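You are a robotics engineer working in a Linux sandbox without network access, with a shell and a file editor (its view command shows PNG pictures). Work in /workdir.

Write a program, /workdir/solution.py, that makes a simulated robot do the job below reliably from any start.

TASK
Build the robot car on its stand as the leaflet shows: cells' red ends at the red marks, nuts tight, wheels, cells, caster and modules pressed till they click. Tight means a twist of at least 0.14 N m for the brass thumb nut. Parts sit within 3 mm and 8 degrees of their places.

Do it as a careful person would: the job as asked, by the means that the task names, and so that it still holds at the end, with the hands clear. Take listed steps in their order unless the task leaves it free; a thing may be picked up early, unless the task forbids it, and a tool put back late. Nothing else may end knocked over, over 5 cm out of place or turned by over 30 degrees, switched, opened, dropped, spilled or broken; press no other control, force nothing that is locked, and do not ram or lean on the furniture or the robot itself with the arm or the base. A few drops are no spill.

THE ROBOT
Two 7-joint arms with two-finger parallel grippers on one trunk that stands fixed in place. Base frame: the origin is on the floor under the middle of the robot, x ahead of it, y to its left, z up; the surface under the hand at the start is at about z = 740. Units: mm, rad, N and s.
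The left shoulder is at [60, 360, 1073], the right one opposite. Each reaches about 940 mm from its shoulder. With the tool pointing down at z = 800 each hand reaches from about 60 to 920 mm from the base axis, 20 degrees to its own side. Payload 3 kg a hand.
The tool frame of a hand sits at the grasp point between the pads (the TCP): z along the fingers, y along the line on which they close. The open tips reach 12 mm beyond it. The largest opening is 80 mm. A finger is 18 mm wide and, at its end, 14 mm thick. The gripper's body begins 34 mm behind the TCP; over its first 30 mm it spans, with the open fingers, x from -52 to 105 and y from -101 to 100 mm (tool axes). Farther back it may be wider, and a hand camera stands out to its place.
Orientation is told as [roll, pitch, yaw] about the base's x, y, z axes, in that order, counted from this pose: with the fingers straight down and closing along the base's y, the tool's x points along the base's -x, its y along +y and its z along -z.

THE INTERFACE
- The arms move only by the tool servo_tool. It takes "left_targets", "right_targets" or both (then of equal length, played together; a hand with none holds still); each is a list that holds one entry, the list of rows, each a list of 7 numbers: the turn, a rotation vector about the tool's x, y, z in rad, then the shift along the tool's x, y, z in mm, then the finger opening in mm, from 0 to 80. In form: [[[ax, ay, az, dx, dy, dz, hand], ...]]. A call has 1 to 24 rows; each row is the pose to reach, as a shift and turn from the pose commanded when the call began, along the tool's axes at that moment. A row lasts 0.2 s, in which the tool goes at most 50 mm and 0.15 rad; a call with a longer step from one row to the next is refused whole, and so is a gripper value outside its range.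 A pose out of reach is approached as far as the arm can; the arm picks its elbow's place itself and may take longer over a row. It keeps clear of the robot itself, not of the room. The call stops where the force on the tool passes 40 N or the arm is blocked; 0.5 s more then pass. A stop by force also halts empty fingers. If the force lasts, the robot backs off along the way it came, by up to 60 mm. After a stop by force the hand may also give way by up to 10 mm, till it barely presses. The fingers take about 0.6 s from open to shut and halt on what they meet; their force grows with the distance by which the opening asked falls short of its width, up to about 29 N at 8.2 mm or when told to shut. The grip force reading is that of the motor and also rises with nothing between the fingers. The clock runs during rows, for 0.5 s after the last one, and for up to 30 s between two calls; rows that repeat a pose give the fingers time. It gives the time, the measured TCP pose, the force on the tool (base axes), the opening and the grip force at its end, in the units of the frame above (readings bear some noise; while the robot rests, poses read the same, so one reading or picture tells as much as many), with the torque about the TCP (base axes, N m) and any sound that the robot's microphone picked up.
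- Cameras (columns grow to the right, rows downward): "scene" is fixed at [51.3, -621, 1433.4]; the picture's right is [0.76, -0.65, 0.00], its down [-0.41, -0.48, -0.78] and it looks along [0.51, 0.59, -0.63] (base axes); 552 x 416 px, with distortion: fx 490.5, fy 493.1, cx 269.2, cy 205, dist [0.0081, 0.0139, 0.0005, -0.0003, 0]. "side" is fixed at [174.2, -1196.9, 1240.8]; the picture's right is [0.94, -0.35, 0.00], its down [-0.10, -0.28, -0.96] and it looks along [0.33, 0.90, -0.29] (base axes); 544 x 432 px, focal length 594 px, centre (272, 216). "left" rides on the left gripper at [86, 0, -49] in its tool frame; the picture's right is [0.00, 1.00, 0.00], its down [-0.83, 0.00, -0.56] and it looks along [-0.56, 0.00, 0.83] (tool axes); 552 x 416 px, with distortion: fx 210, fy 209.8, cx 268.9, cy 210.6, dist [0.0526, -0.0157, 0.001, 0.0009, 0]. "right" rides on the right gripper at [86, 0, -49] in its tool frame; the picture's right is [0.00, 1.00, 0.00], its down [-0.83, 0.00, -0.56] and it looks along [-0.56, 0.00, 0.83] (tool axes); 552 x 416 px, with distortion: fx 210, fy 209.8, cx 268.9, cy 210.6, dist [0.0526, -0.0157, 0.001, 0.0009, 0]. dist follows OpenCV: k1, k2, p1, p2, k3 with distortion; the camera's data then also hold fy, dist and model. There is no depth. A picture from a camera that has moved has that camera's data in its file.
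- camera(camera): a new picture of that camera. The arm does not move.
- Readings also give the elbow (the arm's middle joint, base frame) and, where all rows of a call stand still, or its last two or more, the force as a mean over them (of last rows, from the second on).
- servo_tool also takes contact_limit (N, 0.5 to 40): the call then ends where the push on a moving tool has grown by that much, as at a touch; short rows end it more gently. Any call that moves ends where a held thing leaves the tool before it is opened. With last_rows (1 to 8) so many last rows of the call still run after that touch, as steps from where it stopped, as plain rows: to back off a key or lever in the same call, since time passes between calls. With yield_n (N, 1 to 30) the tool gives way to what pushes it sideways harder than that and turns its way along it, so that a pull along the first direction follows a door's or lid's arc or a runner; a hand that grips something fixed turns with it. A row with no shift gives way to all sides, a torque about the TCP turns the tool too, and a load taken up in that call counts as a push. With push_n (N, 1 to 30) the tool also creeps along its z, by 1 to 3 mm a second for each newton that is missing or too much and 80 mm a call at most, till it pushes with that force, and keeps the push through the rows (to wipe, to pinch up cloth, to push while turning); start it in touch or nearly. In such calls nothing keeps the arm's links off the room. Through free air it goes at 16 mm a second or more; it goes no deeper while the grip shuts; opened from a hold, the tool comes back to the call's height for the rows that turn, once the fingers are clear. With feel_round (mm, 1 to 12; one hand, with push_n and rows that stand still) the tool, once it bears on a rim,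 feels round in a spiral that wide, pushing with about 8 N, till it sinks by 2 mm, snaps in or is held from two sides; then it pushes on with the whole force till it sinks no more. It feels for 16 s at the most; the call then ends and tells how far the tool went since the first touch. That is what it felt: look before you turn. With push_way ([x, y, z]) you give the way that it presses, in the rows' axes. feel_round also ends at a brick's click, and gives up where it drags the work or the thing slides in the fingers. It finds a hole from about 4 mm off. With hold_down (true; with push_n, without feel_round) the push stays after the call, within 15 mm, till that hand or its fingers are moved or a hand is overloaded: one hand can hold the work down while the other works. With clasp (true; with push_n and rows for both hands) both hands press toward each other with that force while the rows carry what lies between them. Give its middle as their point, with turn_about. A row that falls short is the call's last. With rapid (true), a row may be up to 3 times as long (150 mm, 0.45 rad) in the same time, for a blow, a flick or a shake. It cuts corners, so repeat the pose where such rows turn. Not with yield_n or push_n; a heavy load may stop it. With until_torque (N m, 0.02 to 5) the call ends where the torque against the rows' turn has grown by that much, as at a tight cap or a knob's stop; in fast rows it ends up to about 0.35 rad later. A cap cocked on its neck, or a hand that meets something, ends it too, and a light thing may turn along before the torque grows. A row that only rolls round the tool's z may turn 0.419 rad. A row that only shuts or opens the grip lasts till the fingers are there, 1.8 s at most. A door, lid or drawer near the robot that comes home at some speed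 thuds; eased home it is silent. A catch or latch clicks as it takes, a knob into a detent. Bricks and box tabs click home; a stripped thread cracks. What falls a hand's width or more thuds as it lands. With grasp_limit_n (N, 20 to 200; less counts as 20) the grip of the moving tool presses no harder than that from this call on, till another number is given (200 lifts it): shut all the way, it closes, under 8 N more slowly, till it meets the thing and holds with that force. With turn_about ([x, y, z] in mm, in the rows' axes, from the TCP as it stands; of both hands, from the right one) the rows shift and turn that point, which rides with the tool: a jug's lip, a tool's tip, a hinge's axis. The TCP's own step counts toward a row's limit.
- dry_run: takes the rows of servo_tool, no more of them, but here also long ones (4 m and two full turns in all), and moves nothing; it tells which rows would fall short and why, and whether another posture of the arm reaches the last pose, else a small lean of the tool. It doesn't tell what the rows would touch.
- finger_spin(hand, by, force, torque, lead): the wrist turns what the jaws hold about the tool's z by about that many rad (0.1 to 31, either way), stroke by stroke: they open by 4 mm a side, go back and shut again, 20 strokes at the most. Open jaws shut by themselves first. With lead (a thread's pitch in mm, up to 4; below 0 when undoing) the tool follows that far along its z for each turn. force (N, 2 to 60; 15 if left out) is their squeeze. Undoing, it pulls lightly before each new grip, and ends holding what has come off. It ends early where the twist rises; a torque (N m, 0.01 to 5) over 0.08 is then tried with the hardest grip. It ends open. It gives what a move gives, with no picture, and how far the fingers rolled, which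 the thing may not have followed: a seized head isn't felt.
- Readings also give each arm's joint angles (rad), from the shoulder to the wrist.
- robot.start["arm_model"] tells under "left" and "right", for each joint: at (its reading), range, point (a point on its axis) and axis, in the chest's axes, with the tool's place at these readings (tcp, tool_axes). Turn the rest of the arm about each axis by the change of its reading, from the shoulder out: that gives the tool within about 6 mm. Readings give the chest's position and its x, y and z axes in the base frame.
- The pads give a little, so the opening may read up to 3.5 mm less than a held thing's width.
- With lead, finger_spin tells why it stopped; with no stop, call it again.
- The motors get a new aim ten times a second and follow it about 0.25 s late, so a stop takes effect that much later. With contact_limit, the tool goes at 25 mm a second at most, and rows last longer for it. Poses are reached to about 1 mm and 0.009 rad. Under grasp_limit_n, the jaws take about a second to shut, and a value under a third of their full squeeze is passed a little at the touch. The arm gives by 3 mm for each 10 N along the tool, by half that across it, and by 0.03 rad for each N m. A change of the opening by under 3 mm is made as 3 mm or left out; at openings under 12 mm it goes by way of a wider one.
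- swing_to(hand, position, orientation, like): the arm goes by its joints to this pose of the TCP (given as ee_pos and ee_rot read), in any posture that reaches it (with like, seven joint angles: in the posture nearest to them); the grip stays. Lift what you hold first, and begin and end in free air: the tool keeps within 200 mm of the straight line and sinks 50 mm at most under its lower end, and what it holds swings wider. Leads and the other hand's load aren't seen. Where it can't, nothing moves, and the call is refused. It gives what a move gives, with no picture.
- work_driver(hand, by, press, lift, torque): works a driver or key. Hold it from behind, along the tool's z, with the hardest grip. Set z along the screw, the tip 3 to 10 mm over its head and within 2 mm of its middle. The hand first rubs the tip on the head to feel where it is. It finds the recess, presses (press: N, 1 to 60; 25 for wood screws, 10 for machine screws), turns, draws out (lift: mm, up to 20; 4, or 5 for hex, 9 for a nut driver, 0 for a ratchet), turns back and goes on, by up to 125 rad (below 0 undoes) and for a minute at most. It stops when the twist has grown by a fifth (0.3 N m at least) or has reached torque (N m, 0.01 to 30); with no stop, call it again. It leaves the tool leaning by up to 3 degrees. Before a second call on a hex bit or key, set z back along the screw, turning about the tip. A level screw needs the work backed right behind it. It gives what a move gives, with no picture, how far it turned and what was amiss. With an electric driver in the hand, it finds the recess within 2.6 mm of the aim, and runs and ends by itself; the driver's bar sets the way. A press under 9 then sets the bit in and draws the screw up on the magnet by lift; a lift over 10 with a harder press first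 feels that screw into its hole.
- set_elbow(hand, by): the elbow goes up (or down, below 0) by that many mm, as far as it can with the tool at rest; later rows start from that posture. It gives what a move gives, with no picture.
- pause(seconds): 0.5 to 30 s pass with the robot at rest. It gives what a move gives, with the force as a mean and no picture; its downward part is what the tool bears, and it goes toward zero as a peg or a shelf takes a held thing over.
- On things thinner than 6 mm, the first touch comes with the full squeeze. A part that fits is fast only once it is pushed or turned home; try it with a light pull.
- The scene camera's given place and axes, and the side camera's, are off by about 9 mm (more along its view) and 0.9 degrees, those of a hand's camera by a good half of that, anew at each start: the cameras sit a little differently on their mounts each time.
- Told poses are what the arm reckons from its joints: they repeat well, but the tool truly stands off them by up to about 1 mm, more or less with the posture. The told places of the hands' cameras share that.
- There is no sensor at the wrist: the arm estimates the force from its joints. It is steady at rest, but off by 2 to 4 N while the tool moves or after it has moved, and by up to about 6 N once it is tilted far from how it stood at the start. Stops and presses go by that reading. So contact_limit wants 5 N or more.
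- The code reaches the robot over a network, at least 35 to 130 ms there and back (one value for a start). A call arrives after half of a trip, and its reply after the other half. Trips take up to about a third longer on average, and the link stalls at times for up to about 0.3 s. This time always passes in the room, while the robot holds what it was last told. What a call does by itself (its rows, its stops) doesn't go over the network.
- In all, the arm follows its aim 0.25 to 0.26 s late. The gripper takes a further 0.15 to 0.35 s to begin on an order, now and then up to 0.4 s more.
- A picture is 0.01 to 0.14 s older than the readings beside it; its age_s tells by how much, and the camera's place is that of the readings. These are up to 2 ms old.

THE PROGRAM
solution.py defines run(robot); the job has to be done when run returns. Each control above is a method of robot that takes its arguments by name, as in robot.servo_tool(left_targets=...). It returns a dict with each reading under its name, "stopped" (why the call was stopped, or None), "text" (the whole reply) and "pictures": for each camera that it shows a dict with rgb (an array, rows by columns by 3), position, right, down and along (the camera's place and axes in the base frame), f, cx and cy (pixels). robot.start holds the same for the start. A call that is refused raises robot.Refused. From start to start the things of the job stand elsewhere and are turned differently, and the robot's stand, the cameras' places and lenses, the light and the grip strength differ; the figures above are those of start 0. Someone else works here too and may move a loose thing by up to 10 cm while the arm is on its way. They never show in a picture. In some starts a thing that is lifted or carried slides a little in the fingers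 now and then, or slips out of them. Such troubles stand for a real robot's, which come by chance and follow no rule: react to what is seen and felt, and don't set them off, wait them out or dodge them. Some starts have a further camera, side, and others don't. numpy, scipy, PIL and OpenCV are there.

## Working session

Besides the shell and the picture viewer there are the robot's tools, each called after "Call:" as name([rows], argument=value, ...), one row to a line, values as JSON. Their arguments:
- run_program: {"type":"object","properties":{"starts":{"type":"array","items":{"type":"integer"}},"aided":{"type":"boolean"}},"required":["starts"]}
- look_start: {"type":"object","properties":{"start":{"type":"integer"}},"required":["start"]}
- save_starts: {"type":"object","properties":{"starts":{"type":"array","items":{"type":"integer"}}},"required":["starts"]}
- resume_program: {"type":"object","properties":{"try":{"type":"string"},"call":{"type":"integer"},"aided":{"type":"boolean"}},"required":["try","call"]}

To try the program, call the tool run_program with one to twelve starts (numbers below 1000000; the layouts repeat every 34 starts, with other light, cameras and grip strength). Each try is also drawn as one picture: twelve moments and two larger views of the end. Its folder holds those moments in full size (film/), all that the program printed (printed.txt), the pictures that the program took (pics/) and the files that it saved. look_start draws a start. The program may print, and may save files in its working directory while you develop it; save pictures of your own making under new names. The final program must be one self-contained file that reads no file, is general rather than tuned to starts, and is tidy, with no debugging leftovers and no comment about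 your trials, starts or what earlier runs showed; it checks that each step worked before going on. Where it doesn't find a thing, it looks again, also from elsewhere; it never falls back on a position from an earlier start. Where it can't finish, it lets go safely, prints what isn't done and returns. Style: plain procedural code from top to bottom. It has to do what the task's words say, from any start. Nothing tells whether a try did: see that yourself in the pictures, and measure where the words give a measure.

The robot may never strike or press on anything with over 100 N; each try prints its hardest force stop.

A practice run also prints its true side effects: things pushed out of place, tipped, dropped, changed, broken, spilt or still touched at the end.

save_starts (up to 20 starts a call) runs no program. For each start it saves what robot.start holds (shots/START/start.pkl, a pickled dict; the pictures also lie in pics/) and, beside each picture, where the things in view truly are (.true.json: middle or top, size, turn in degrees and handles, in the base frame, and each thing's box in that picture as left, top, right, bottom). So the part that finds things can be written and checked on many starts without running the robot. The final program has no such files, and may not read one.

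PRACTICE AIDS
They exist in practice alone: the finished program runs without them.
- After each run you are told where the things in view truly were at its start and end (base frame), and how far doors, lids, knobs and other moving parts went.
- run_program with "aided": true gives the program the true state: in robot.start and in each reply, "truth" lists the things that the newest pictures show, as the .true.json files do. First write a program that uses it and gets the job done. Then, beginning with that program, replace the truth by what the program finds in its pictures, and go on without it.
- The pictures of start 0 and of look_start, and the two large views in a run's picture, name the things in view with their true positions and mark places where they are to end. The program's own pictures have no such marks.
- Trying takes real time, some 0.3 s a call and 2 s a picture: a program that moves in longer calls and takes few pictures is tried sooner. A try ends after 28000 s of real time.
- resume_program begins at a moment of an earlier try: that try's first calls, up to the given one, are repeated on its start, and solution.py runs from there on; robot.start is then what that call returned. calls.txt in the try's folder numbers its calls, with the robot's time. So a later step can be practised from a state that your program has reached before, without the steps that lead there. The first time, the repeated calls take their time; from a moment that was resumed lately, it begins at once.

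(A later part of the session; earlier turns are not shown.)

View /workdir/v/a.png

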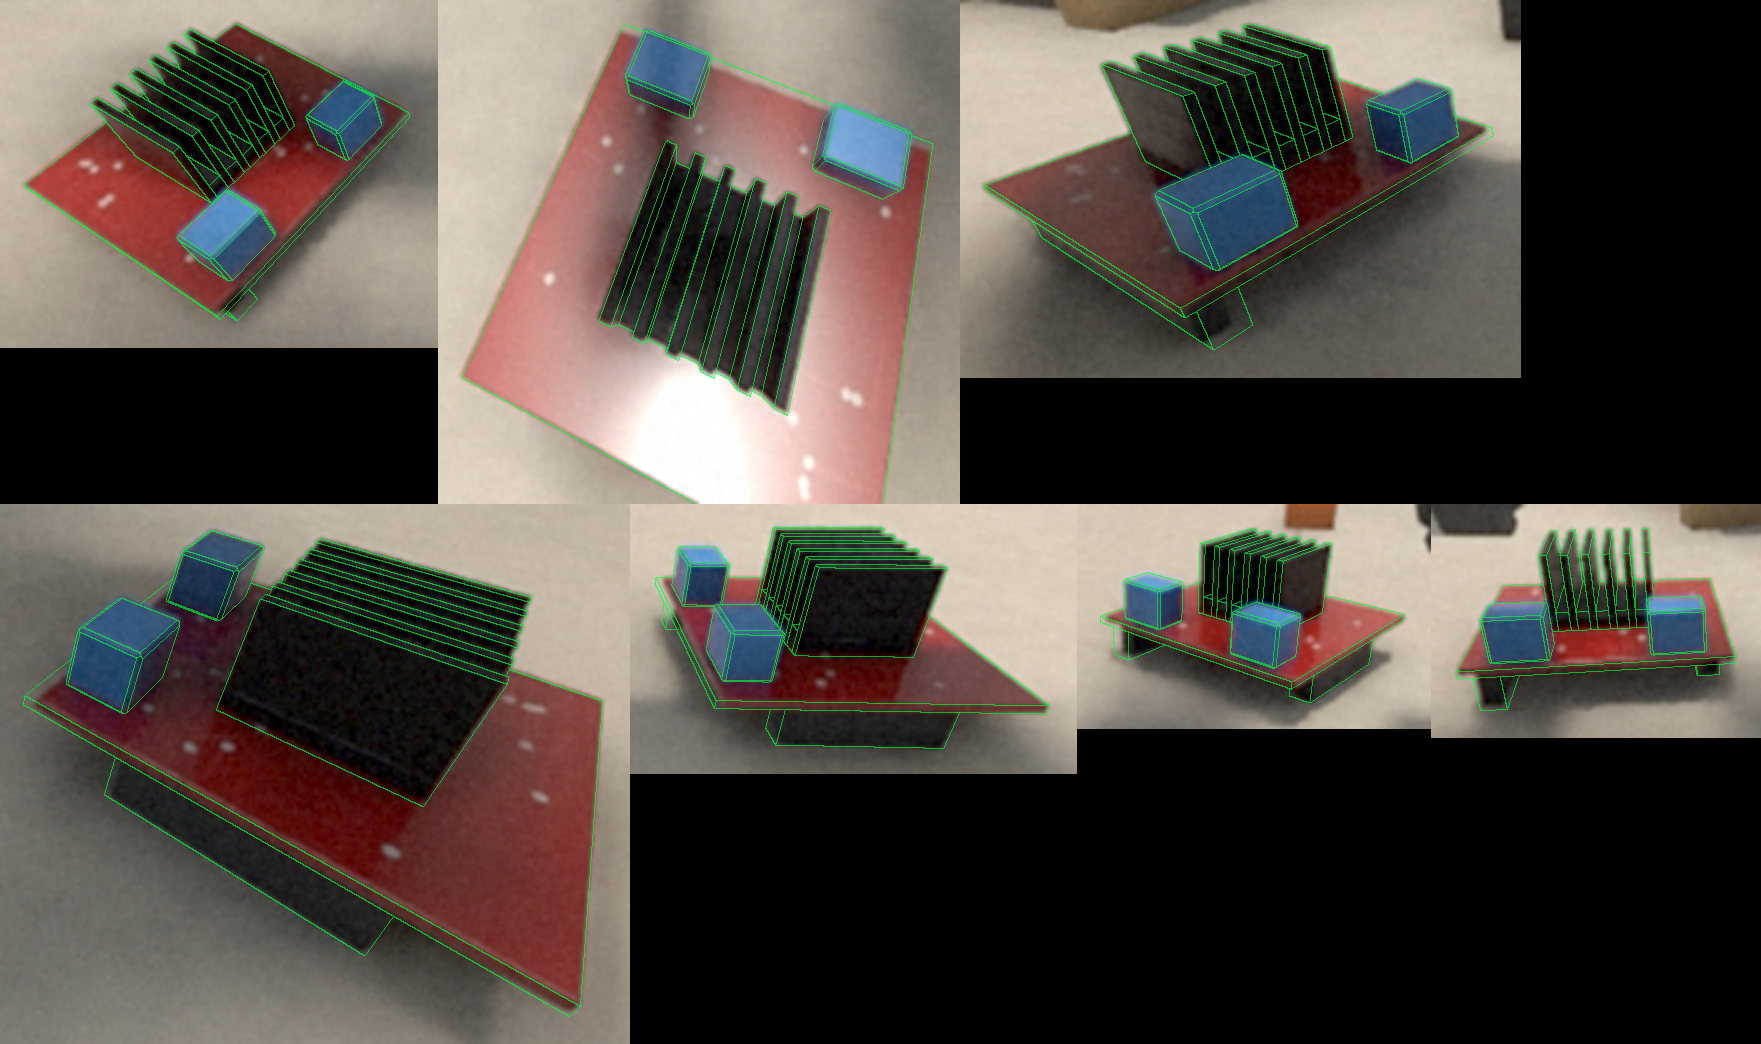

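Call:
run_program(starts=[0,1,2,3,4,5,6,7,8,9,10,11])

```text
start 0: the program crashed; ended at 5 s after 5 calls; force stops 0; side effects: none; picture: runs/008_start0/film.png
truly, at the start (base frame, mm): gear motor middle [509.0, 393.0, 751.0], turned -29.0 degrees; gear motor middle [622.0, -168.0, 751.0], turned 16.0 degrees; upper deck middle [671.0, 167.0, 762.0], turned -92.0 degrees; lithium cell middle [651.0, 301.0, 757.0], turned -120.0 degrees; lithium cell middle [486.0, 182.0, 749.0], turned -47.0 degrees; ball caster middle [709.0, 360.0, 754.0], turned -132.0 degrees; car wheel middle [618.0, 413.0, 750.0], turned -81.0 degrees; car wheel middle [756.0, -125.0, 750.0], turned 114.0 degrees; brass thumb nut middle [706.0, -212.0, 747.0], turned -146.0 degrees; brass thumb nut middle [781.0, -240.0, 747.0], turned -72.0 degrees; car controller middle [680.0, -402.0, 747.0], turned 130.0 degrees; steering servo middle [531.0, -298.0, 747.0], turned -123.0 degrees; headlamp middle [476.0, -17.0, 746.0], turned 101.0 degrees; headlamp middle [871.0, -324.0, 746.0], turned -173.0 degrees; car buzzer middle [479.0, -348.0, 747.0], turned -18.0 degrees; radio module middle [863.0, -267.0, 744.0], turned 8.0 degrees
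truly, at the end (base frame, mm): gear motor middle [509.0, 393.0, 751.0], turned -29.0 degrees; gear motor middle [622.0, -168.0, 751.0], turned 16.0 degrees; upper deck middle [671.0, 167.0, 762.0], turned -92.0 degrees; lithium cell middle [651.0, 301.0, 757.0], turned -120.0 degrees; lithium cell middle [486.0, 182.0, 749.0], turned -47.0 degrees; ball caster middle [709.0, 360.0, 754.0], turned -132.0 degrees; car wheel middle [618.0, 413.0, 750.0], turned -81.0 degrees; car wheel middle [756.0, -125.0, 750.0], turned 114.0 degrees; brass thumb nut middle [706.0, -212.0, 747.0], turned -146.0 degrees; brass thumb nut middle [781.0, -240.0, 747.0], turned -72.0 degrees; car controller middle [680.0, -402.0, 747.0], turned 130.0 degrees; steering servo middle [531.0, -298.0, 747.0], turned -123.0 degrees; headlamp middle [476.0, -17.0, 746.0], turned 101.0 degrees; headlamp middle [871.0, -324.0, 746.0], turned -173.0 degrees; car buzzer middle [479.0, -348.0, 747.0], turned -18.0 degrees; radio module middle [863.0, -267.0, 744.0], turned 8.0 degrees
Traceback (most recent call last):
  File "solution.py", line 108, in run
    go('right',[450,-130,960],0);shoot('survey','right')
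                                 ~~~~~^^^^^^^^^^^^^^^^^^
  File "solution.py", line 93, in shoot
    r=S.robot.camera(camera=cam or h);S.r=r;p=r['pictures'][cam or h];p['tool']=pose(h);p['q']=r[h+'_joint angles'];p['gap']=r[h+'_finger_gap'];p['hand']=h;p['t']=r['t']
                                                                                ~~~~^^^
  File "solution.py", line 9, in pose
    def pose(h): return np.array(S.r[h+'_ee_pos']),rot_of(S.r[h+'_ee_rot'])
                                 ~~~^^^^^^^^^^^^^
KeyError: 'right_ee_pos'

start 1: the program crashed; ended at 5 s after 5 calls; force stops 0; side effects: none; picture: runs/008_start1/film.png
truly, at the start (base frame, mm): gear motor middle [667.0, 536.0, 751.0], turned -12.0 degrees; gear motor middle [624.0, -65.0, 751.0], turned 26.0 degrees; upper deck middle [734.0, 252.0, 762.0], turned -96.0 degrees; lithium cell middle [519.0, 378.0, 749.0], turned 158.0 degrees; lithium cell middle [689.0, 359.0, 757.0], turned 8.0 degrees; ball caster middle [762.0, 373.0, 760.0], turned -4.0 degrees; car wheel middle [852.0, 469.0, 750.0], turned -155.0 degrees; car wheel middle [740.0, -27.0, 750.0], turned -170.0 degrees; brass thumb nut middle [815.0, 28.0, 747.0], turned 173.0 degrees; brass thumb nut middle [827.0, -120.0, 747.0], turned -6.0 degrees; car controller middle [554.0, -156.0, 747.0], turned -147.0 degrees; steering servo middle [431.0, -169.0, 747.0], turned 69.0 degrees; headlamp middle [774.0, -125.0, 746.0], turned 37.0 degrees; headlamp middle [780.0, -179.0, 746.0], turned 55.0 degrees; car buzzer middle [849.0, -63.0, 747.0], turned -171.0 degrees; radio module middle [857.0, -205.0, 744.0], turned 10.0 degrees
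truly, at the end (base frame, mm): gear motor middle [667.0, 536.0, 751.0], turned -12.0 degrees; gear motor middle [624.0, -65.0, 751.0], turned 26.0 degrees; upper deck middle [734.0, 252.0, 762.0], turned -96.0 degrees; lithium cell middle [519.0, 378.0, 749.0], turned 158.0 degrees; lithium cell middle [689.0, 359.0, 757.0], turned 8.0 degrees; ball caster middle [762.0, 373.0, 760.0], turned -4.0 degrees; car wheel middle [852.0, 469.0, 750.0], turned -155.0 degrees; car wheel middle [740.0, -27.0, 750.0], turned -170.0 degrees; brass thumb nut middle [815.0, 28.0, 747.0], turned 173.0 degrees; brass thumb nut middle [827.0, -120.0, 747.0], turned -6.0 degrees; car controller middle [554.0, -156.0, 747.0], turned -147.0 degrees; steering servo middle [431.0, -169.0, 747.0], turned 69.0 degrees; headlamp middle [774.0, -125.0, 746.0], turned 37.0 degrees; headlamp middle [780.0, -179.0, 746.0], turned 55.0 degrees; car buzzer middle [849.0, -63.0, 747.0], turned -171.0 degrees; radio module middle [857.0, -205.0, 744.0], turned 10.0 degrees
Traceback (most recent call last):
  File "solution.py", line 108, in run
    go('right',[450,-130,960],0);shoot('survey','right')
                                 ~~~~~^^^^^^^^^^^^^^^^^^
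  File "solution.py", line 93, in shoot
    r=S.robot.camera(camera=cam or h);S.r=r;p=r['pictures'][cam or h];p['tool']=pose(h);p['q']=r[h+'_joint angles'];p['gap']=r[h+'_finger_gap'];p['hand']=h;p['t']=r['t']
                                                                                ~~~~^^^
  File "solution.py", line 9, in pose
    def pose(h): return np.array(S.r[h+'_ee_pos']),rot_of(S.r[h+'_ee_rot'])
                                 ~~~^^^^^^^^^^^^^
KeyError: 'right_ee_pos'

start 2: the program crashed; ended at 6 s after 5 calls; force stops 0; side effects: none; picture: runs/008_start2/film.png
truly, at the start (base frame, mm): gear motor middle [610.0, 334.0, 751.0], turned 26.0 degrees; gear motor middle [480.0, -109.0, 751.0], turned 35.0 degrees; upper deck middle [632.0, 88.0, 762.0], turned -79.0 degrees; lithium cell middle [457.0, 288.0, 749.0], turned 42.0 degrees; lithium cell middle [585.0, 191.0, 757.0], turned 60.0 degrees; ball caster middle [634.0, 285.0, 754.0], turned 177.0 degrees; car wheel middle [577.0, 413.0, 750.0], turned 90.0 degrees; car wheel middle [690.0, -164.0, 750.0], turned -35.0 degrees; brass thumb nut middle [792.0, -142.0, 747.0], turned 122.0 degrees; brass thumb nut middle [777.0, -220.0, 747.0], turned -146.0 degrees; car controller middle [783.0, -64.0, 747.0], turned -15.0 degrees; steering servo middle [674.0, -460.0, 747.0], turned -22.0 degrees; headlamp middle [711.0, -261.0, 746.0], turned -100.0 degrees; headlamp middle [785.0, -296.0, 746.0], turned -43.0 degrees; car buzzer middle [542.0, -505.0, 747.0], turned -45.0 degrees; radio module middle [693.0, -387.0, 744.0], turned 115.0 degrees
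truly, at the end (base frame, mm): gear motor middle [610.0, 334.0, 751.0], turned 26.0 degrees; gear motor middle [480.0, -109.0, 751.0], turned 35.0 degrees; upper deck middle [632.0, 88.0, 762.0], turned -79.0 degrees; lithium cell middle [457.0, 288.0, 749.0], turned 42.0 degrees; lithium cell middle [585.0, 191.0, 757.0], turned 60.0 degrees; ball caster middle [634.0, 285.0, 754.0], turned 177.0 degrees; car wheel middle [577.0, 413.0, 750.0], turned 90.0 degrees; car wheel middle [690.0, -164.0, 750.0], turned -35.0 degrees; brass thumb nut middle [792.0, -142.0, 747.0], turned 122.0 degrees; brass thumb nut middle [777.0, -220.0, 747.0], turned -146.0 degrees; car controller middle [783.0, -64.0, 747.0], turned -15.0 degrees; steering servo middle [674.0, -460.0, 747.0], turned -22.0 degrees; headlamp middle [711.0, -261.0, 746.0], turned -100.0 degrees; headlamp middle [785.0, -296.0, 746.0], turned -43.0 degrees; car buzzer middle [542.0, -505.0, 747.0], turned -45.0 degrees; radio module middle [693.0, -387.0, 744.0], turned 115.0 degrees
Traceback (most recent call last):
  File "solution.py", line 108, in run
    go('right',[450,-130,960],0);shoot('survey','right')
                                 ~~~~~^^^^^^^^^^^^^^^^^^
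  File "solution.py", line 93, in shoot
    r=S.robot.camera(camera=cam or h);S.r=r;p=r['pictures'][cam or h];p['tool']=pose(h);p['q']=r[h+'_joint angles'];p['gap']=r[h+'_finger_gap'];p['hand']=h;p['t']=r['t']
                                                                                ~~~~^^^
  File "solution.py", line 9, in pose
    def pose(h): return np.array(S.r[h+'_ee_pos']),rot_of(S.r[h+'_ee_rot'])
                                 ~~~^^^^^^^^^^^^^
KeyError: 'right_ee_pos'

start 3: the program crashed; ended at 6 s after 5 calls; force stops 0; side effects: none; picture: runs/008_start3/film.png
truly, at the start (base frame, mm): gear motor middle [539.0, 467.0, 751.0], turned -33.0 degrees; gear motor middle [669.0, -163.0, 751.0], turned -22.0 degrees; upper deck middle [676.0, 202.0, 762.0], turned -112.0 degrees; lithium cell middle [679.0, 316.0, 755.0], turned 78.0 degrees; lithium cell middle [453.0, 170.0, 749.0], turned 19.0 degrees; ball caster middle [757.0, 326.0, 760.0], turned -21.0 degrees; car wheel middle [708.0, 474.0, 750.0], turned 175.0 degrees; car wheel middle [681.0, -55.0, 750.0], turned 178.0 degrees; brass thumb nut middle [777.0, 36.0, 747.0], turned 32.0 degrees; brass thumb nut middle [800.0, -39.0, 747.0], turned 141.0 degrees; car controller middle [528.0, -61.0, 747.0], turned -90.0 degrees; steering servo middle [806.0, -259.0, 747.0], turned 53.0 degrees; headlamp middle [742.0, -53.0, 746.0], turned 6.0 degrees; headlamp middle [708.0, -267.0, 746.0], turned 60.0 degrees; car buzzer middle [676.0, -314.0, 747.0], turned -94.0 degrees; radio module middle [764.0, -133.0, 744.0], turned -71.0 degrees
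truly, at the end (base frame, mm): gear motor middle [539.0, 467.0, 751.0], turned -33.0 degrees; gear motor middle [669.0, -163.0, 751.0], turned -22.0 degrees; upper deck middle [676.0, 202.0, 762.0], turned -112.0 degrees; lithium cell middle [679.0, 316.0, 755.0], turned 78.0 degrees; lithium cell middle [453.0, 170.0, 749.0], turned 19.0 degrees; ball caster middle [757.0, 326.0, 760.0], turned -21.0 degrees; car wheel middle [708.0, 474.0, 750.0], turned 175.0 degrees; car wheel middle [681.0, -55.0, 750.0], turned 178.0 degrees; brass thumb nut middle [777.0, 36.0, 747.0], turned 32.0 degrees; brass thumb nut middle [800.0, -39.0, 747.0], turned 141.0 degrees; car controller middle [528.0, -61.0, 747.0], turned -90.0 degrees; steering servo middle [806.0, -259.0, 747.0], turned 53.0 degrees; headlamp middle [742.0, -53.0, 746.0], turned 6.0 degrees; headlamp middle [708.0, -267.0, 746.0], turned 60.0 degrees; car buzzer middle [676.0, -314.0, 747.0], turned -94.0 degrees; radio module middle [764.0, -133.0, 744.0], turned -71.0 degrees
Traceback (most recent call last):
  File "solution.py", line 108, in run
    go('right',[450,-130,960],0);shoot('survey','right')
                                 ~~~~~^^^^^^^^^^^^^^^^^^
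  File "solution.py", line 93, in shoot
    r=S.robot.camera(camera=cam or h);S.r=r;p=r['pictures'][cam or h];p['tool']=pose(h);p['q']=r[h+'_joint angles'];p['gap']=r[h+'_finger_gap'];p['hand']=h;p['t']=r['t']
                                                                                ~~~~^^^
  File "solution.py", line 9, in pose
    def pose(h): return np.array(S.r[h+'_ee_pos']),rot_of(S.r[h+'_ee_rot'])
                                 ~~~^^^^^^^^^^^^^
KeyError: 'right_ee_pos'

start 4: the program crashed; ended at 6 s after 5 calls; force stops 0; side effects: none; picture: runs/008_start4/film.png
truly, at the start (base frame, mm): gear motor middle [643.0, 350.0, 751.0], turned -2.0 degrees; gear motor middle [568.0, -222.0, 751.0], turned -17.0 degrees; upper deck middle [557.0, 136.0, 762.0], turned -99.0 degrees; lithium cell middle [533.0, 270.0, 755.0], turned -99.0 degrees; lithium cell middle [526.0, 226.0, 755.0], turned -99.0 degrees; ball caster middle [629.0, 296.0, 754.0], turned 89.0 degrees; car wheel middle [787.0, 328.0, 750.0], turned 98.0 degrees; car wheel middle [680.0, -173.0, 750.0], turned -107.0 degrees; brass thumb nut middle [786.0, -98.0, 747.0], turned -94.0 degrees; brass thumb nut middle [811.0, -255.0, 747.0], turned 130.0 degrees; car controller middle [471.0, -145.0, 747.0], turned 124.0 degrees; steering servo middle [708.0, -300.0, 747.0], turned 58.0 degrees; headlamp middle [606.0, -463.0, 746.0], turned 24.0 degrees; headlamp middle [796.0, -305.0, 746.0], turned 176.0 degrees; car buzzer middle [646.0, -377.0, 747.0], turned -127.0 degrees; radio module middle [842.0, -376.0, 744.0], turned 65.0 degrees
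truly, at the end (base frame, mm): gear motor middle [643.0, 350.0, 751.0], turned -2.0 degrees; gear motor middle [568.0, -222.0, 751.0], turned -17.0 degrees; upper deck middle [557.0, 136.0, 762.0], turned -99.0 degrees; lithium cell middle [533.0, 270.0, 755.0], turned -99.0 degrees; lithium cell middle [526.0, 226.0, 755.0], turned -99.0 degrees; ball caster middle [629.0, 296.0, 754.0], turned 89.0 degrees; car wheel middle [787.0, 328.0, 750.0], turned 98.0 degrees; car wheel middle [680.0, -173.0, 750.0], turned -107.0 degrees; brass thumb nut middle [786.0, -98.0, 747.0], turned -94.0 degrees; brass thumb nut middle [811.0, -255.0, 747.0], turned 130.0 degrees; car controller middle [471.0, -145.0, 747.0], turned 124.0 degrees; steering servo middle [708.0, -300.0, 747.0], turned 58.0 degrees; headlamp middle [606.0, -463.0, 746.0], turned 24.0 degrees; headlamp middle [796.0, -305.0, 746.0], turned 176.0 degrees; car buzzer middle [646.0, -377.0, 747.0], turned -127.0 degrees; radio module middle [842.0, -376.0, 744.0], turned 65.0 degrees
Traceback (most recent call last):
  File "solution.py", line 108, in run
    go('right',[450,-130,960],0);shoot('survey','right')
                                 ~~~~~^^^^^^^^^^^^^^^^^^
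  File "solution.py", line 93, in shoot
    r=S.robot.camera(camera=cam or h);S.r=r;p=r['pictures'][cam or h];p['tool']=pose(h);p['q']=r[h+'_joint angles'];p['gap']=r[h+'_finger_gap'];p['hand']=h;p['t']=r['t']
                                                                                ~~~~^^^
  File "solution.py", line 9, in pose
    def pose(h): return np.array(S.r[h+'_ee_pos']),rot_of(S.r[h+'_ee_rot'])
                                 ~~~^^^^^^^^^^^^^
KeyError: 'right_ee_pos'

start 5: the program crashed; ended at 5 s after 5 calls; force stops 0; side effects: none; picture: runs/008_start5/film.png
truly, at the start (base frame, mm): gear motor middle [589.0, 325.0, 751.0], turned 17.0 degrees; gear motor middle [553.0, -253.0, 751.0], turned -3.0 degrees; upper deck middle [679.0, 96.0, 762.0], turned -92.0 degrees; lithium cell middle [506.0, 236.0, 749.0], turned 10.0 degrees; lithium cell middle [683.0, 180.0, 756.0], turned 107.0 degrees; ball caster middle [745.0, 203.0, 765.0], turned -92.0 degrees; car wheel middle [754.0, 384.0, 750.0], turned -170.0 degrees; car wheel middle [660.0, -264.0, 750.0], turned -124.0 degrees; brass thumb nut middle [695.0, -160.0, 747.0], turned 48.0 degrees; brass thumb nut middle [696.0, -390.0, 747.0], turned 152.0 degrees; car controller middle [358.0, -358.0, 747.0], turned -12.0 degrees; steering servo middle [431.0, -298.0, 747.0], turned -43.0 degrees; headlamp middle [577.0, -169.0, 746.0], turned 2.0 degrees; headlamp middle [486.0, -381.0, 746.0], turned -99.0 degrees; car buzzer middle [764.0, -418.0, 747.0], turned -174.0 degrees; radio module middle [785.0, -303.0, 744.0], turned -30.0 degrees
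truly, at the end (base frame, mm): gear motor middle [589.0, 325.0, 751.0], turned 17.0 degrees; gear motor middle [553.0, -253.0, 751.0], turned -3.0 degrees; upper deck middle [679.0, 96.0, 762.0], turned -92.0 degrees; lithium cell middle [506.0, 236.0, 749.0], turned 10.0 degrees; lithium cell middle [683.0, 180.0, 756.0], turned 107.0 degrees; ball caster middle [745.0, 203.0, 765.0], turned -92.0 degrees; car wheel middle [754.0, 384.0, 750.0], turned -170.0 degrees; car wheel middle [660.0, -264.0, 750.0], turned -124.0 degrees; brass thumb nut middle [695.0, -160.0, 747.0], turned 48.0 degrees; brass thumb nut middle [696.0, -390.0, 747.0], turned 152.0 degrees; car controller middle [358.0, -358.0, 747.0], turned -12.0 degrees; steering servo middle [431.0, -298.0, 747.0], turned -43.0 degrees; headlamp middle [577.0, -169.0, 746.0], turned 2.0 degrees; headlamp middle [486.0, -381.0, 746.0], turned -99.0 degrees; car buzzer middle [764.0, -418.0, 747.0], turned -174.0 degrees; radio module middle [785.0, -303.0, 744.0], turned -30.0 degrees
Traceback (most recent call last):
  File "solution.py", line 108, in run
    go('right',[450,-130,960],0);shoot('survey','right')
                                 ~~~~~^^^^^^^^^^^^^^^^^^
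  File "solution.py", line 93, in shoot
    r=S.robot.camera(camera=cam or h);S.r=r;p=r['pictures'][cam or h];p['tool']=pose(h);p['q']=r[h+'_joint angles'];p['gap']=r[h+'_finger_gap'];p['hand']=h;p['t']=r['t']
                                                                                ~~~~^^^
  File "solution.py", line 9, in pose
    def pose(h): return np.array(S.r[h+'_ee_pos']),rot_of(S.r[h+'_ee_rot'])
                                 ~~~^^^^^^^^^^^^^
KeyError: 'right_ee_pos'

start 6: the program crashed; ended at 7 s after 5 calls; force stops 0; side effects: none; picture: runs/008_start6/film.png
truly, at the start (base frame, mm): gear motor middle [524.0, 342.0, 751.0], turned -15.0 degrees; gear motor middle [618.0, -169.0, 751.0], turned 33.0 degrees; upper deck middle [647.0, 124.0, 762.0], turned -90.0 degrees; lithium cell middle [417.0, 243.0, 749.0], turned -150.0 degrees; lithium cell middle [632.0, 234.0, 756.0], turned -25.0 degrees; ball caster middle [709.0, 234.0, 765.0], turned -90.0 degrees; car wheel middle [847.0, 378.0, 750.0], turned 8.0 degrees; car wheel middle [713.0, -135.0, 750.0], turned -14.0 degrees; brass thumb nut middle [776.0, -204.0, 747.0], turned 115.0 degrees; brass thumb nut middle [787.0, -259.0, 747.0], turned 77.0 degrees; car controller middle [715.0, -375.0, 747.0], turned -83.0 degrees; steering servo middle [442.0, -8.0, 747.0], turned 11.0 degrees; headlamp middle [636.0, -382.0, 746.0], turned -103.0 degrees; headlamp middle [739.0, -281.0, 746.0], turned 66.0 degrees; car buzzer middle [875.0, -316.0, 747.0], turned 170.0 degrees; radio module middle [929.0, -310.0, 744.0], turned 59.0 degrees
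truly, at the end (base frame, mm): gear motor middle [524.0, 342.0, 751.0], turned -15.0 degrees; gear motor middle [618.0, -169.0, 751.0], turned 33.0 degrees; upper deck middle [647.0, 124.0, 762.0], turned -90.0 degrees; lithium cell middle [417.0, 243.0, 749.0], turned -150.0 degrees; lithium cell middle [632.0, 234.0, 756.0], turned -25.0 degrees; ball caster middle [709.0, 234.0, 765.0], turned -90.0 degrees; car wheel middle [847.0, 378.0, 750.0], turned 8.0 degrees; car wheel middle [713.0, -135.0, 750.0], turned -14.0 degrees; brass thumb nut middle [776.0, -204.0, 747.0], turned 115.0 degrees; brass thumb nut middle [787.0, -259.0, 747.0], turned 77.0 degrees; car controller middle [715.0, -375.0, 747.0], turned -83.0 degrees; steering servo middle [442.0, -8.0, 747.0], turned 11.0 degrees; headlamp middle [636.0, -382.0, 746.0], turned -103.0 degrees; headlamp middle [739.0, -281.0, 746.0], turned 66.0 degrees; car buzzer middle [875.0, -316.0, 747.0], turned 170.0 degrees; radio module middle [929.0, -310.0, 744.0], turned 59.0 degrees
Traceback (most recent call last):
  File "solution.py", line 108, in run
    go('right',[450,-130,960],0);shoot('survey','right')
                                 ~~~~~^^^^^^^^^^^^^^^^^^
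  File "solution.py", line 93, in shoot
    r=S.robot.camera(camera=cam or h);S.r=r;p=r['pictures'][cam or h];p['tool']=pose(h);p['q']=r[h+'_joint angles'];p['gap']=r[h+'_finger_gap'];p['hand']=h;p['t']=r['t']
                                                                                ~~~~^^^
  File "solution.py", line 9, in pose
    def pose(h): return np.array(S.r[h+'_ee_pos']),rot_of(S.r[h+'_ee_rot'])
                                 ~~~^^^^^^^^^^^^^
KeyError: 'right_ee_pos'

start 7: the program crashed; ended at 5 s after 5 calls; force stops 0; side effects: none; picture: runs/008_start7/film.png
truly, at the start (base frame, mm): gear motor middle [644.0, 439.0, 751.0], turned -14.0 degrees; gear motor middle [602.0, -66.0, 751.0], turned -16.0 degrees; upper deck middle [666.0, 243.0, 762.0], turned -95.0 degrees; lithium cell middle [598.0, 358.0, 756.0], turned 39.0 degrees; lithium cell middle [456.0, 338.0, 749.0], turned 127.0 degrees; ball caster middle [710.0, 349.0, 760.0], turned -61.0 degrees; car wheel middle [540.0, 523.0, 750.0], turned -133.0 degrees; car wheel middle [689.0, -130.0, 750.0], turned -71.0 degrees; brass thumb nut middle [772.0, -11.0, 747.0], turned -119.0 degrees; brass thumb nut middle [800.0, -180.0, 747.0], turned -169.0 degrees; car controller middle [553.0, -256.0, 747.0], turned -47.0 degrees; steering servo middle [443.0, 5.0, 747.0], turned 175.0 degrees; headlamp middle [506.0, -371.0, 746.0], turned -150.0 degrees; headlamp middle [626.0, -295.0, 746.0], turned 104.0 degrees; car buzzer middle [743.0, -56.0, 747.0], turned -121.0 degrees; radio module middle [855.0, -282.0, 744.0], turned 65.0 degrees
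truly, at the end (base frame, mm): gear motor middle [644.0, 439.0, 751.0], turned -14.0 degrees; gear motor middle [602.0, -66.0, 751.0], turned -16.0 degrees; upper deck middle [666.0, 243.0, 762.0], turned -95.0 degrees; lithium cell middle [598.0, 358.0, 756.0], turned 39.0 degrees; lithium cell middle [456.0, 338.0, 749.0], turned 127.0 degrees; ball caster middle [710.0, 349.0, 760.0], turned -61.0 degrees; car wheel middle [540.0, 523.0, 750.0], turned -133.0 degrees; car wheel middle [689.0, -130.0, 750.0], turned -71.0 degrees; brass thumb nut middle [772.0, -11.0, 747.0], turned -119.0 degrees; brass thumb nut middle [800.0, -180.0, 747.0], turned -169.0 degrees; car controller middle [553.0, -256.0, 747.0], turned -47.0 degrees; steering servo middle [443.0, 5.0, 747.0], turned 175.0 degrees; headlamp middle [506.0, -371.0, 746.0], turned -150.0 degrees; headlamp middle [626.0, -295.0, 746.0], turned 104.0 degrees; car buzzer middle [743.0, -56.0, 747.0], turned -121.0 degrees; radio module middle [855.0, -282.0, 744.0], turned 65.0 degrees
Traceback (most recent call last):
  File "solution.py", line 108, in run
    go('right',[450,-130,960],0);shoot('survey','right')
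                                 ~~~~~^^^^^^^^^^^^^^^^^^
  File "solution.py", line 93, in shoot
    r=S.robot.camera(camera=cam or h);S.r=r;p=r['pictures'][cam or h];p['tool']=pose(h);p['q']=r[h+'_joint angles'];p['gap']=r[h+'_finger_gap'];p['hand']=h;p['t']=r['t']
                                                                                ~~~~^^^
  File "solution.py", line 9, in pose
    def pose(h): return np.array(S.r[h+'_ee_pos']),rot_of(S.r[h+'_ee_rot'])
                                 ~~~^^^^^^^^^^^^^
KeyError: 'right_ee_pos'

start 8: the program crashed; ended at 6 s after 5 calls; force stops 0; side effects: none; picture: runs/008_start8/film.png
truly, at the start (base frame, mm): gear motor middle [657.0, 399.0, 751.0], turned 6.0 degrees; gear motor middle [561.0, -60.0, 751.0], turned 4.0 degrees; upper deck middle [628.0, 185.0, 762.0], turned -86.0 degrees; lithium cell middle [626.0, 370.0, 749.0], turned 86.0 degrees; lithium cell middle [578.0, 265.0, 755.0], turned -86.0 degrees; ball caster middle [645.0, 269.0, 760.0], turned 74.0 degrees; car wheel middle [683.0, 488.0, 750.0], turned -60.0 degrees; car wheel middle [725.0, -167.0, 750.0], turned -32.0 degrees; brass thumb nut middle [725.0, -233.0, 747.0], turned 179.0 degrees; brass thumb nut middle [818.0, -135.0, 747.0], turned -126.0 degrees; car controller middle [617.0, -436.0, 747.0], turned 52.0 degrees; steering servo middle [825.0, -349.0, 747.0], turned -178.0 degrees; headlamp middle [640.0, -257.0, 746.0], turned 129.0 degrees; headlamp middle [499.0, -336.0, 746.0], turned 113.0 degrees; car buzzer middle [840.0, -13.0, 747.0], turned -80.0 degrees; radio module middle [921.0, -342.0, 744.0], turned 58.0 degrees
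truly, at the end (base frame, mm): gear motor middle [657.0, 399.0, 751.0], turned 6.0 degrees; gear motor middle [561.0, -60.0, 751.0], turned 4.0 degrees; upper deck middle [628.0, 185.0, 762.0], turned -86.0 degrees; lithium cell middle [626.0, 370.0, 749.0], turned 86.0 degrees; lithium cell middle [578.0, 265.0, 755.0], turned -86.0 degrees; ball caster middle [645.0, 269.0, 760.0], turned 74.0 degrees; car wheel middle [683.0, 488.0, 750.0], turned -60.0 degrees; car wheel middle [725.0, -167.0, 750.0], turned -32.0 degrees; brass thumb nut middle [725.0, -233.0, 747.0], turned 179.0 degrees; brass thumb nut middle [818.0, -135.0, 747.0], turned -126.0 degrees; car controller middle [617.0, -436.0, 747.0], turned 52.0 degrees; steering servo middle [825.0, -349.0, 747.0], turned -178.0 degrees; headlamp middle [640.0, -257.0, 746.0], turned 129.0 degrees; headlamp middle [499.0, -336.0, 746.0], turned 113.0 degrees; car buzzer middle [840.0, -13.0, 747.0], turned -80.0 degrees; radio module middle [921.0, -342.0, 744.0], turned 58.0 degrees
Traceback (most recent call last):
  File "solution.py", line 108, in run
    go('right',[450,-130,960],0);shoot('survey','right')
                                 ~~~~~^^^^^^^^^^^^^^^^^^
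  File "solution.py", line 93, in shoot
    r=S.robot.camera(camera=cam or h);S.r=r;p=r['pictures'][cam or h];p['tool']=pose(h);p['q']=r[h+'_joint angles'];p['gap']=r[h+'_finger_gap'];p['hand']=h;p['t']=r['t']
                                                                                ~~~~^^^
  File "solution.py", line 9, in pose
    def pose(h): return np.array(S.r[h+'_ee_pos']),rot_of(S.r[h+'_ee_rot'])
                                 ~~~^^^^^^^^^^^^^
KeyError: 'right_ee_pos'

start 9: the program crashed; ended at 6 s after 5 calls; force stops 0; side effects: none; picture: runs/008_start9/film.png
truly, at the start (base frame, mm): gear motor middle [569.0, 477.0, 751.0], turned 14.0 degrees; gear motor middle [702.0, -139.0, 751.0], turned -3.0 degrees; upper deck middle [658.0, 258.0, 762.0], turned -100.0 degrees; lithium cell middle [549.0, 434.0, 749.0], turned 125.0 degrees; lithium cell middle [692.0, 346.0, 755.0], turned -54.0 degrees; ball caster middle [745.0, 387.0, 760.0], turned 107.0 degrees; car wheel middle [720.0, 490.0, 750.0], turned 169.0 degrees; car wheel middle [733.0, -44.0, 750.0], turned 95.0 degrees; brass thumb nut middle [817.0, -8.0, 747.0], turned -119.0 degrees; brass thumb nut middle [834.0, -56.0, 747.0], turned -117.0 degrees; car controller middle [497.0, -120.0, 747.0], turned -164.0 degrees; steering servo middle [663.0, -61.0, 747.0], turned 140.0 degrees; headlamp middle [599.0, -152.0, 746.0], turned -148.0 degrees; headlamp middle [590.0, -220.0, 746.0], turned 79.0 degrees; car buzzer middle [670.0, -260.0, 747.0], turned -122.0 degrees; radio module middle [907.0, -177.0, 744.0], turned -80.0 degrees
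truly, at the end (base frame, mm): gear motor middle [569.0, 477.0, 751.0], turned 14.0 degrees; gear motor middle [702.0, -139.0, 751.0], turned -3.0 degrees; upper deck middle [658.0, 258.0, 762.0], turned -100.0 degrees; lithium cell middle [549.0, 434.0, 749.0], turned 125.0 degrees; lithium cell middle [692.0, 346.0, 755.0], turned -54.0 degrees; ball caster middle [745.0, 387.0, 760.0], turned 107.0 degrees; car wheel middle [720.0, 490.0, 750.0], turned 169.0 degrees; car wheel middle [733.0, -44.0, 750.0], turned 95.0 degrees; brass thumb nut middle [817.0, -8.0, 747.0], turned -119.0 degrees; brass thumb nut middle [834.0, -56.0, 747.0], turned -117.0 degrees; car controller middle [497.0, -120.0, 747.0], turned -164.0 degrees; steering servo middle [663.0, -61.0, 747.0], turned 140.0 degrees; headlamp middle [599.0, -152.0, 746.0], turned -148.0 degrees; headlamp middle [590.0, -220.0, 746.0], turned 79.0 degrees; car buzzer middle [670.0, -260.0, 747.0], turned -122.0 degrees; radio module middle [907.0, -177.0, 744.0], turned -80.0 degrees
Traceback (most recent call last):
  File "solution.py", line 108, in run
    go('right',[450,-130,960],0);shoot('survey','right')
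                                 ~~~~~^^^^^^^^^^^^^^^^^^
  File "solution.py", line 93, in shoot
    r=S.robot.camera(camera=cam or h);S.r=r;p=r['pictures'][cam or h];p['tool']=pose(h);p['q']=r[h+'_joint angles'];p['gap']=r[h+'_finger_gap'];p['hand']=h;p['t']=r['t']
                                                                                ~~~~^^^
  File "solution.py", line 9, in pose
    def pose(h): return np.array(S.r[h+'_ee_pos']),rot_of(S.r[h+'_ee_rot'])
                                 ~~~^^^^^^^^^^^^^
KeyError: 'right_ee_pos'

start 10: the program crashed; ended at 6 s after 5 calls; force stops 0; side effects: none; picture: runs/008_start10/film.png
truly, at the start (base frame, mm): gear motor middle [565.0, 379.0, 751.0], turned 14.0 degrees; gear motor middle [556.0, -150.0, 751.0], turned -25.0 degrees; upper deck middle [708.0, 162.0, 762.0], turned -86.0 degrees; lithium cell middle [496.0, 323.0, 749.0], turned -172.0 degrees; lithium cell middle [657.0, 242.0, 755.0], turned -86.0 degrees; ball caster middle [738.0, 296.0, 760.0], turned 117.0 degrees; car wheel middle [667.0, 499.0, 750.0], turned 78.0 degrees; car wheel middle [673.0, -164.0, 750.0], turned -105.0 degrees; brass thumb nut middle [786.0, -177.0, 747.0], turned -38.0 degrees; brass thumb nut middle [782.0, -322.0, 747.0], turned -138.0 degrees; car controller middle [588.0, -311.0, 747.0], turned 28.0 degrees; steering servo middle [420.0, -290.0, 747.0], turned 120.0 degrees; headlamp middle [764.0, -258.0, 746.0], turned -110.0 degrees; headlamp middle [390.0, -408.0, 746.0], turned 52.0 degrees; car buzzer middle [776.0, -100.0, 747.0], turned -62.0 degrees; radio module middle [824.0, -446.0, 744.0], turned 26.0 degrees
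truly, at the end (base frame, mm): gear motor middle [565.0, 379.0, 751.0], turned 14.0 degrees; gear motor middle [556.0, -150.0, 751.0], turned -25.0 degrees; upper deck middle [708.0, 162.0, 762.0], turned -86.0 degrees; lithium cell middle [496.0, 323.0, 749.0], turned -172.0 degrees; lithium cell middle [657.0, 242.0, 755.0], turned -86.0 degrees; ball caster middle [738.0, 296.0, 760.0], turned 117.0 degrees; car wheel middle [667.0, 499.0, 750.0], turned 78.0 degrees; car wheel middle [673.0, -164.0, 750.0], turned -105.0 degrees; brass thumb nut middle [786.0, -177.0, 747.0], turned -38.0 degrees; brass thumb nut middle [782.0, -322.0, 747.0], turned -138.0 degrees; car controller middle [588.0, -311.0, 747.0], turned 28.0 degrees; steering servo middle [420.0, -290.0, 747.0], turned 120.0 degrees; headlamp middle [764.0, -258.0, 746.0], turned -110.0 degrees; headlamp middle [390.0, -408.0, 746.0], turned 52.0 degrees; car buzzer middle [776.0, -100.0, 747.0], turned -62.0 degrees; radio module middle [824.0, -446.0, 744.0], turned 26.0 degrees
Traceback (most recent call last):
  File "solution.py", line 108, in run
    go('right',[450,-130,960],0);shoot('survey','right')
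                                 ~~~~~^^^^^^^^^^^^^^^^^^
  File "solution.py", line 93, in shoot
    r=S.robot.camera(camera=cam or h);S.r=r;p=r['pictures'][cam or h];p['tool']=pose(h);p['q']=r[h+'_joint angles'];p['gap']=r[h+'_finger_gap'];p['hand']=h;p['t']=r['t']
                                                                                ~~~~^^^
  File "solution.py", line 9, in pose
    def pose(h): return np.array(S.r[h+'_ee_pos']),rot_of(S.r[h+'_ee_rot'])
                                 ~~~^^^^^^^^^^^^^
KeyError: 'right_ee_pos'

start 11: the program crashed; ended at 6 s after 5 calls; force stops 0; side effects: none; picture: runs/008_start11/film.png
truly, at the start (base frame, mm): gear motor middle [589.0, 349.0, 751.0], turned 7.0 degrees; gear motor middle [585.0, -223.0, 751.0], turned -7.0 degrees; upper deck middle [636.0, 95.0, 762.0], turned -107.0 degrees; lithium cell middle [599.0, 259.0, 755.0], turned -20.0 degrees; lithium cell middle [617.0, 188.0, 755.0], turned -107.0 degrees; ball caster middle [713.0, 219.0, 760.0], turned 59.0 degrees; car wheel middle [748.0, 393.0, 750.0], turned 23.0 degrees; car wheel middle [585.0, -339.0, 750.0], turned 171.0 degrees; brass thumb nut middle [713.0, -224.0, 747.0], turned -116.0 degrees; brass thumb nut middle [770.0, -224.0, 747.0], turned -63.0 degrees; car controller middle [477.0, -221.0, 747.0], turned 52.0 degrees; steering servo middle [837.0, -377.0, 747.0], turned 144.0 degrees; headlamp middle [775.0, -175.0, 746.0], turned -103.0 degrees; headlamp middle [660.0, -176.0, 746.0], turned -32.0 degrees; car buzzer middle [790.0, -32.0, 747.0], turned 60.0 degrees; radio module middle [895.0, -493.0, 744.0], turned -94.0 degrees
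truly, at the end (base frame, mm): gear motor middle [589.0, 349.0, 751.0], turned 7.0 degrees; gear motor middle [585.0, -223.0, 751.0], turned -7.0 degrees; upper deck middle [636.0, 95.0, 762.0], turned -107.0 degrees; lithium cell middle [599.0, 259.0, 755.0], turned -20.0 degrees; lithium cell middle [617.0, 188.0, 755.0], turned -107.0 degrees; ball caster middle [713.0, 219.0, 760.0], turned 59.0 degrees; car wheel middle [748.0, 393.0, 750.0], turned 23.0 degrees; car wheel middle [585.0, -339.0, 750.0], turned 171.0 degrees; brass thumb nut middle [713.0, -224.0, 747.0], turned -116.0 degrees; brass thumb nut middle [770.0, -224.0, 747.0], turned -63.0 degrees; car controller middle [477.0, -221.0, 747.0], turned 52.0 degrees; steering servo middle [837.0, -377.0, 747.0], turned 144.0 degrees; headlamp middle [775.0, -175.0, 746.0], turned -103.0 degrees; headlamp middle [660.0, -176.0, 746.0], turned -32.0 degrees; car buzzer middle [790.0, -32.0, 747.0], turned 60.0 degrees; radio module middle [895.0, -493.0, 744.0], turned -94.0 degrees
Traceback (most recent call last):
  File "solution.py", line 108, in run
    go('right',[450,-130,960],0);shoot('survey','right')
                                 ~~~~~^^^^^^^^^^^^^^^^^^
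  File "solution.py", line 93, in shoot
    r=S.robot.camera(camera=cam or h);S.r=r;p=r['pictures'][cam or h];p['tool']=pose(h);p['q']=r[h+'_joint angles'];p['gap']=r[h+'_finger_gap'];p['hand']=h;p['t']=r['t']
                                                                                ~~~~^^^
  File "solution.py", line 9, in pose
    def pose(h): return np.array(S.r[h+'_ee_pos']),rot_of(S.r[h+'_ee_rot'])
                                 ~~~^^^^^^^^^^^^^
KeyError: 'right_ee_pos'
```

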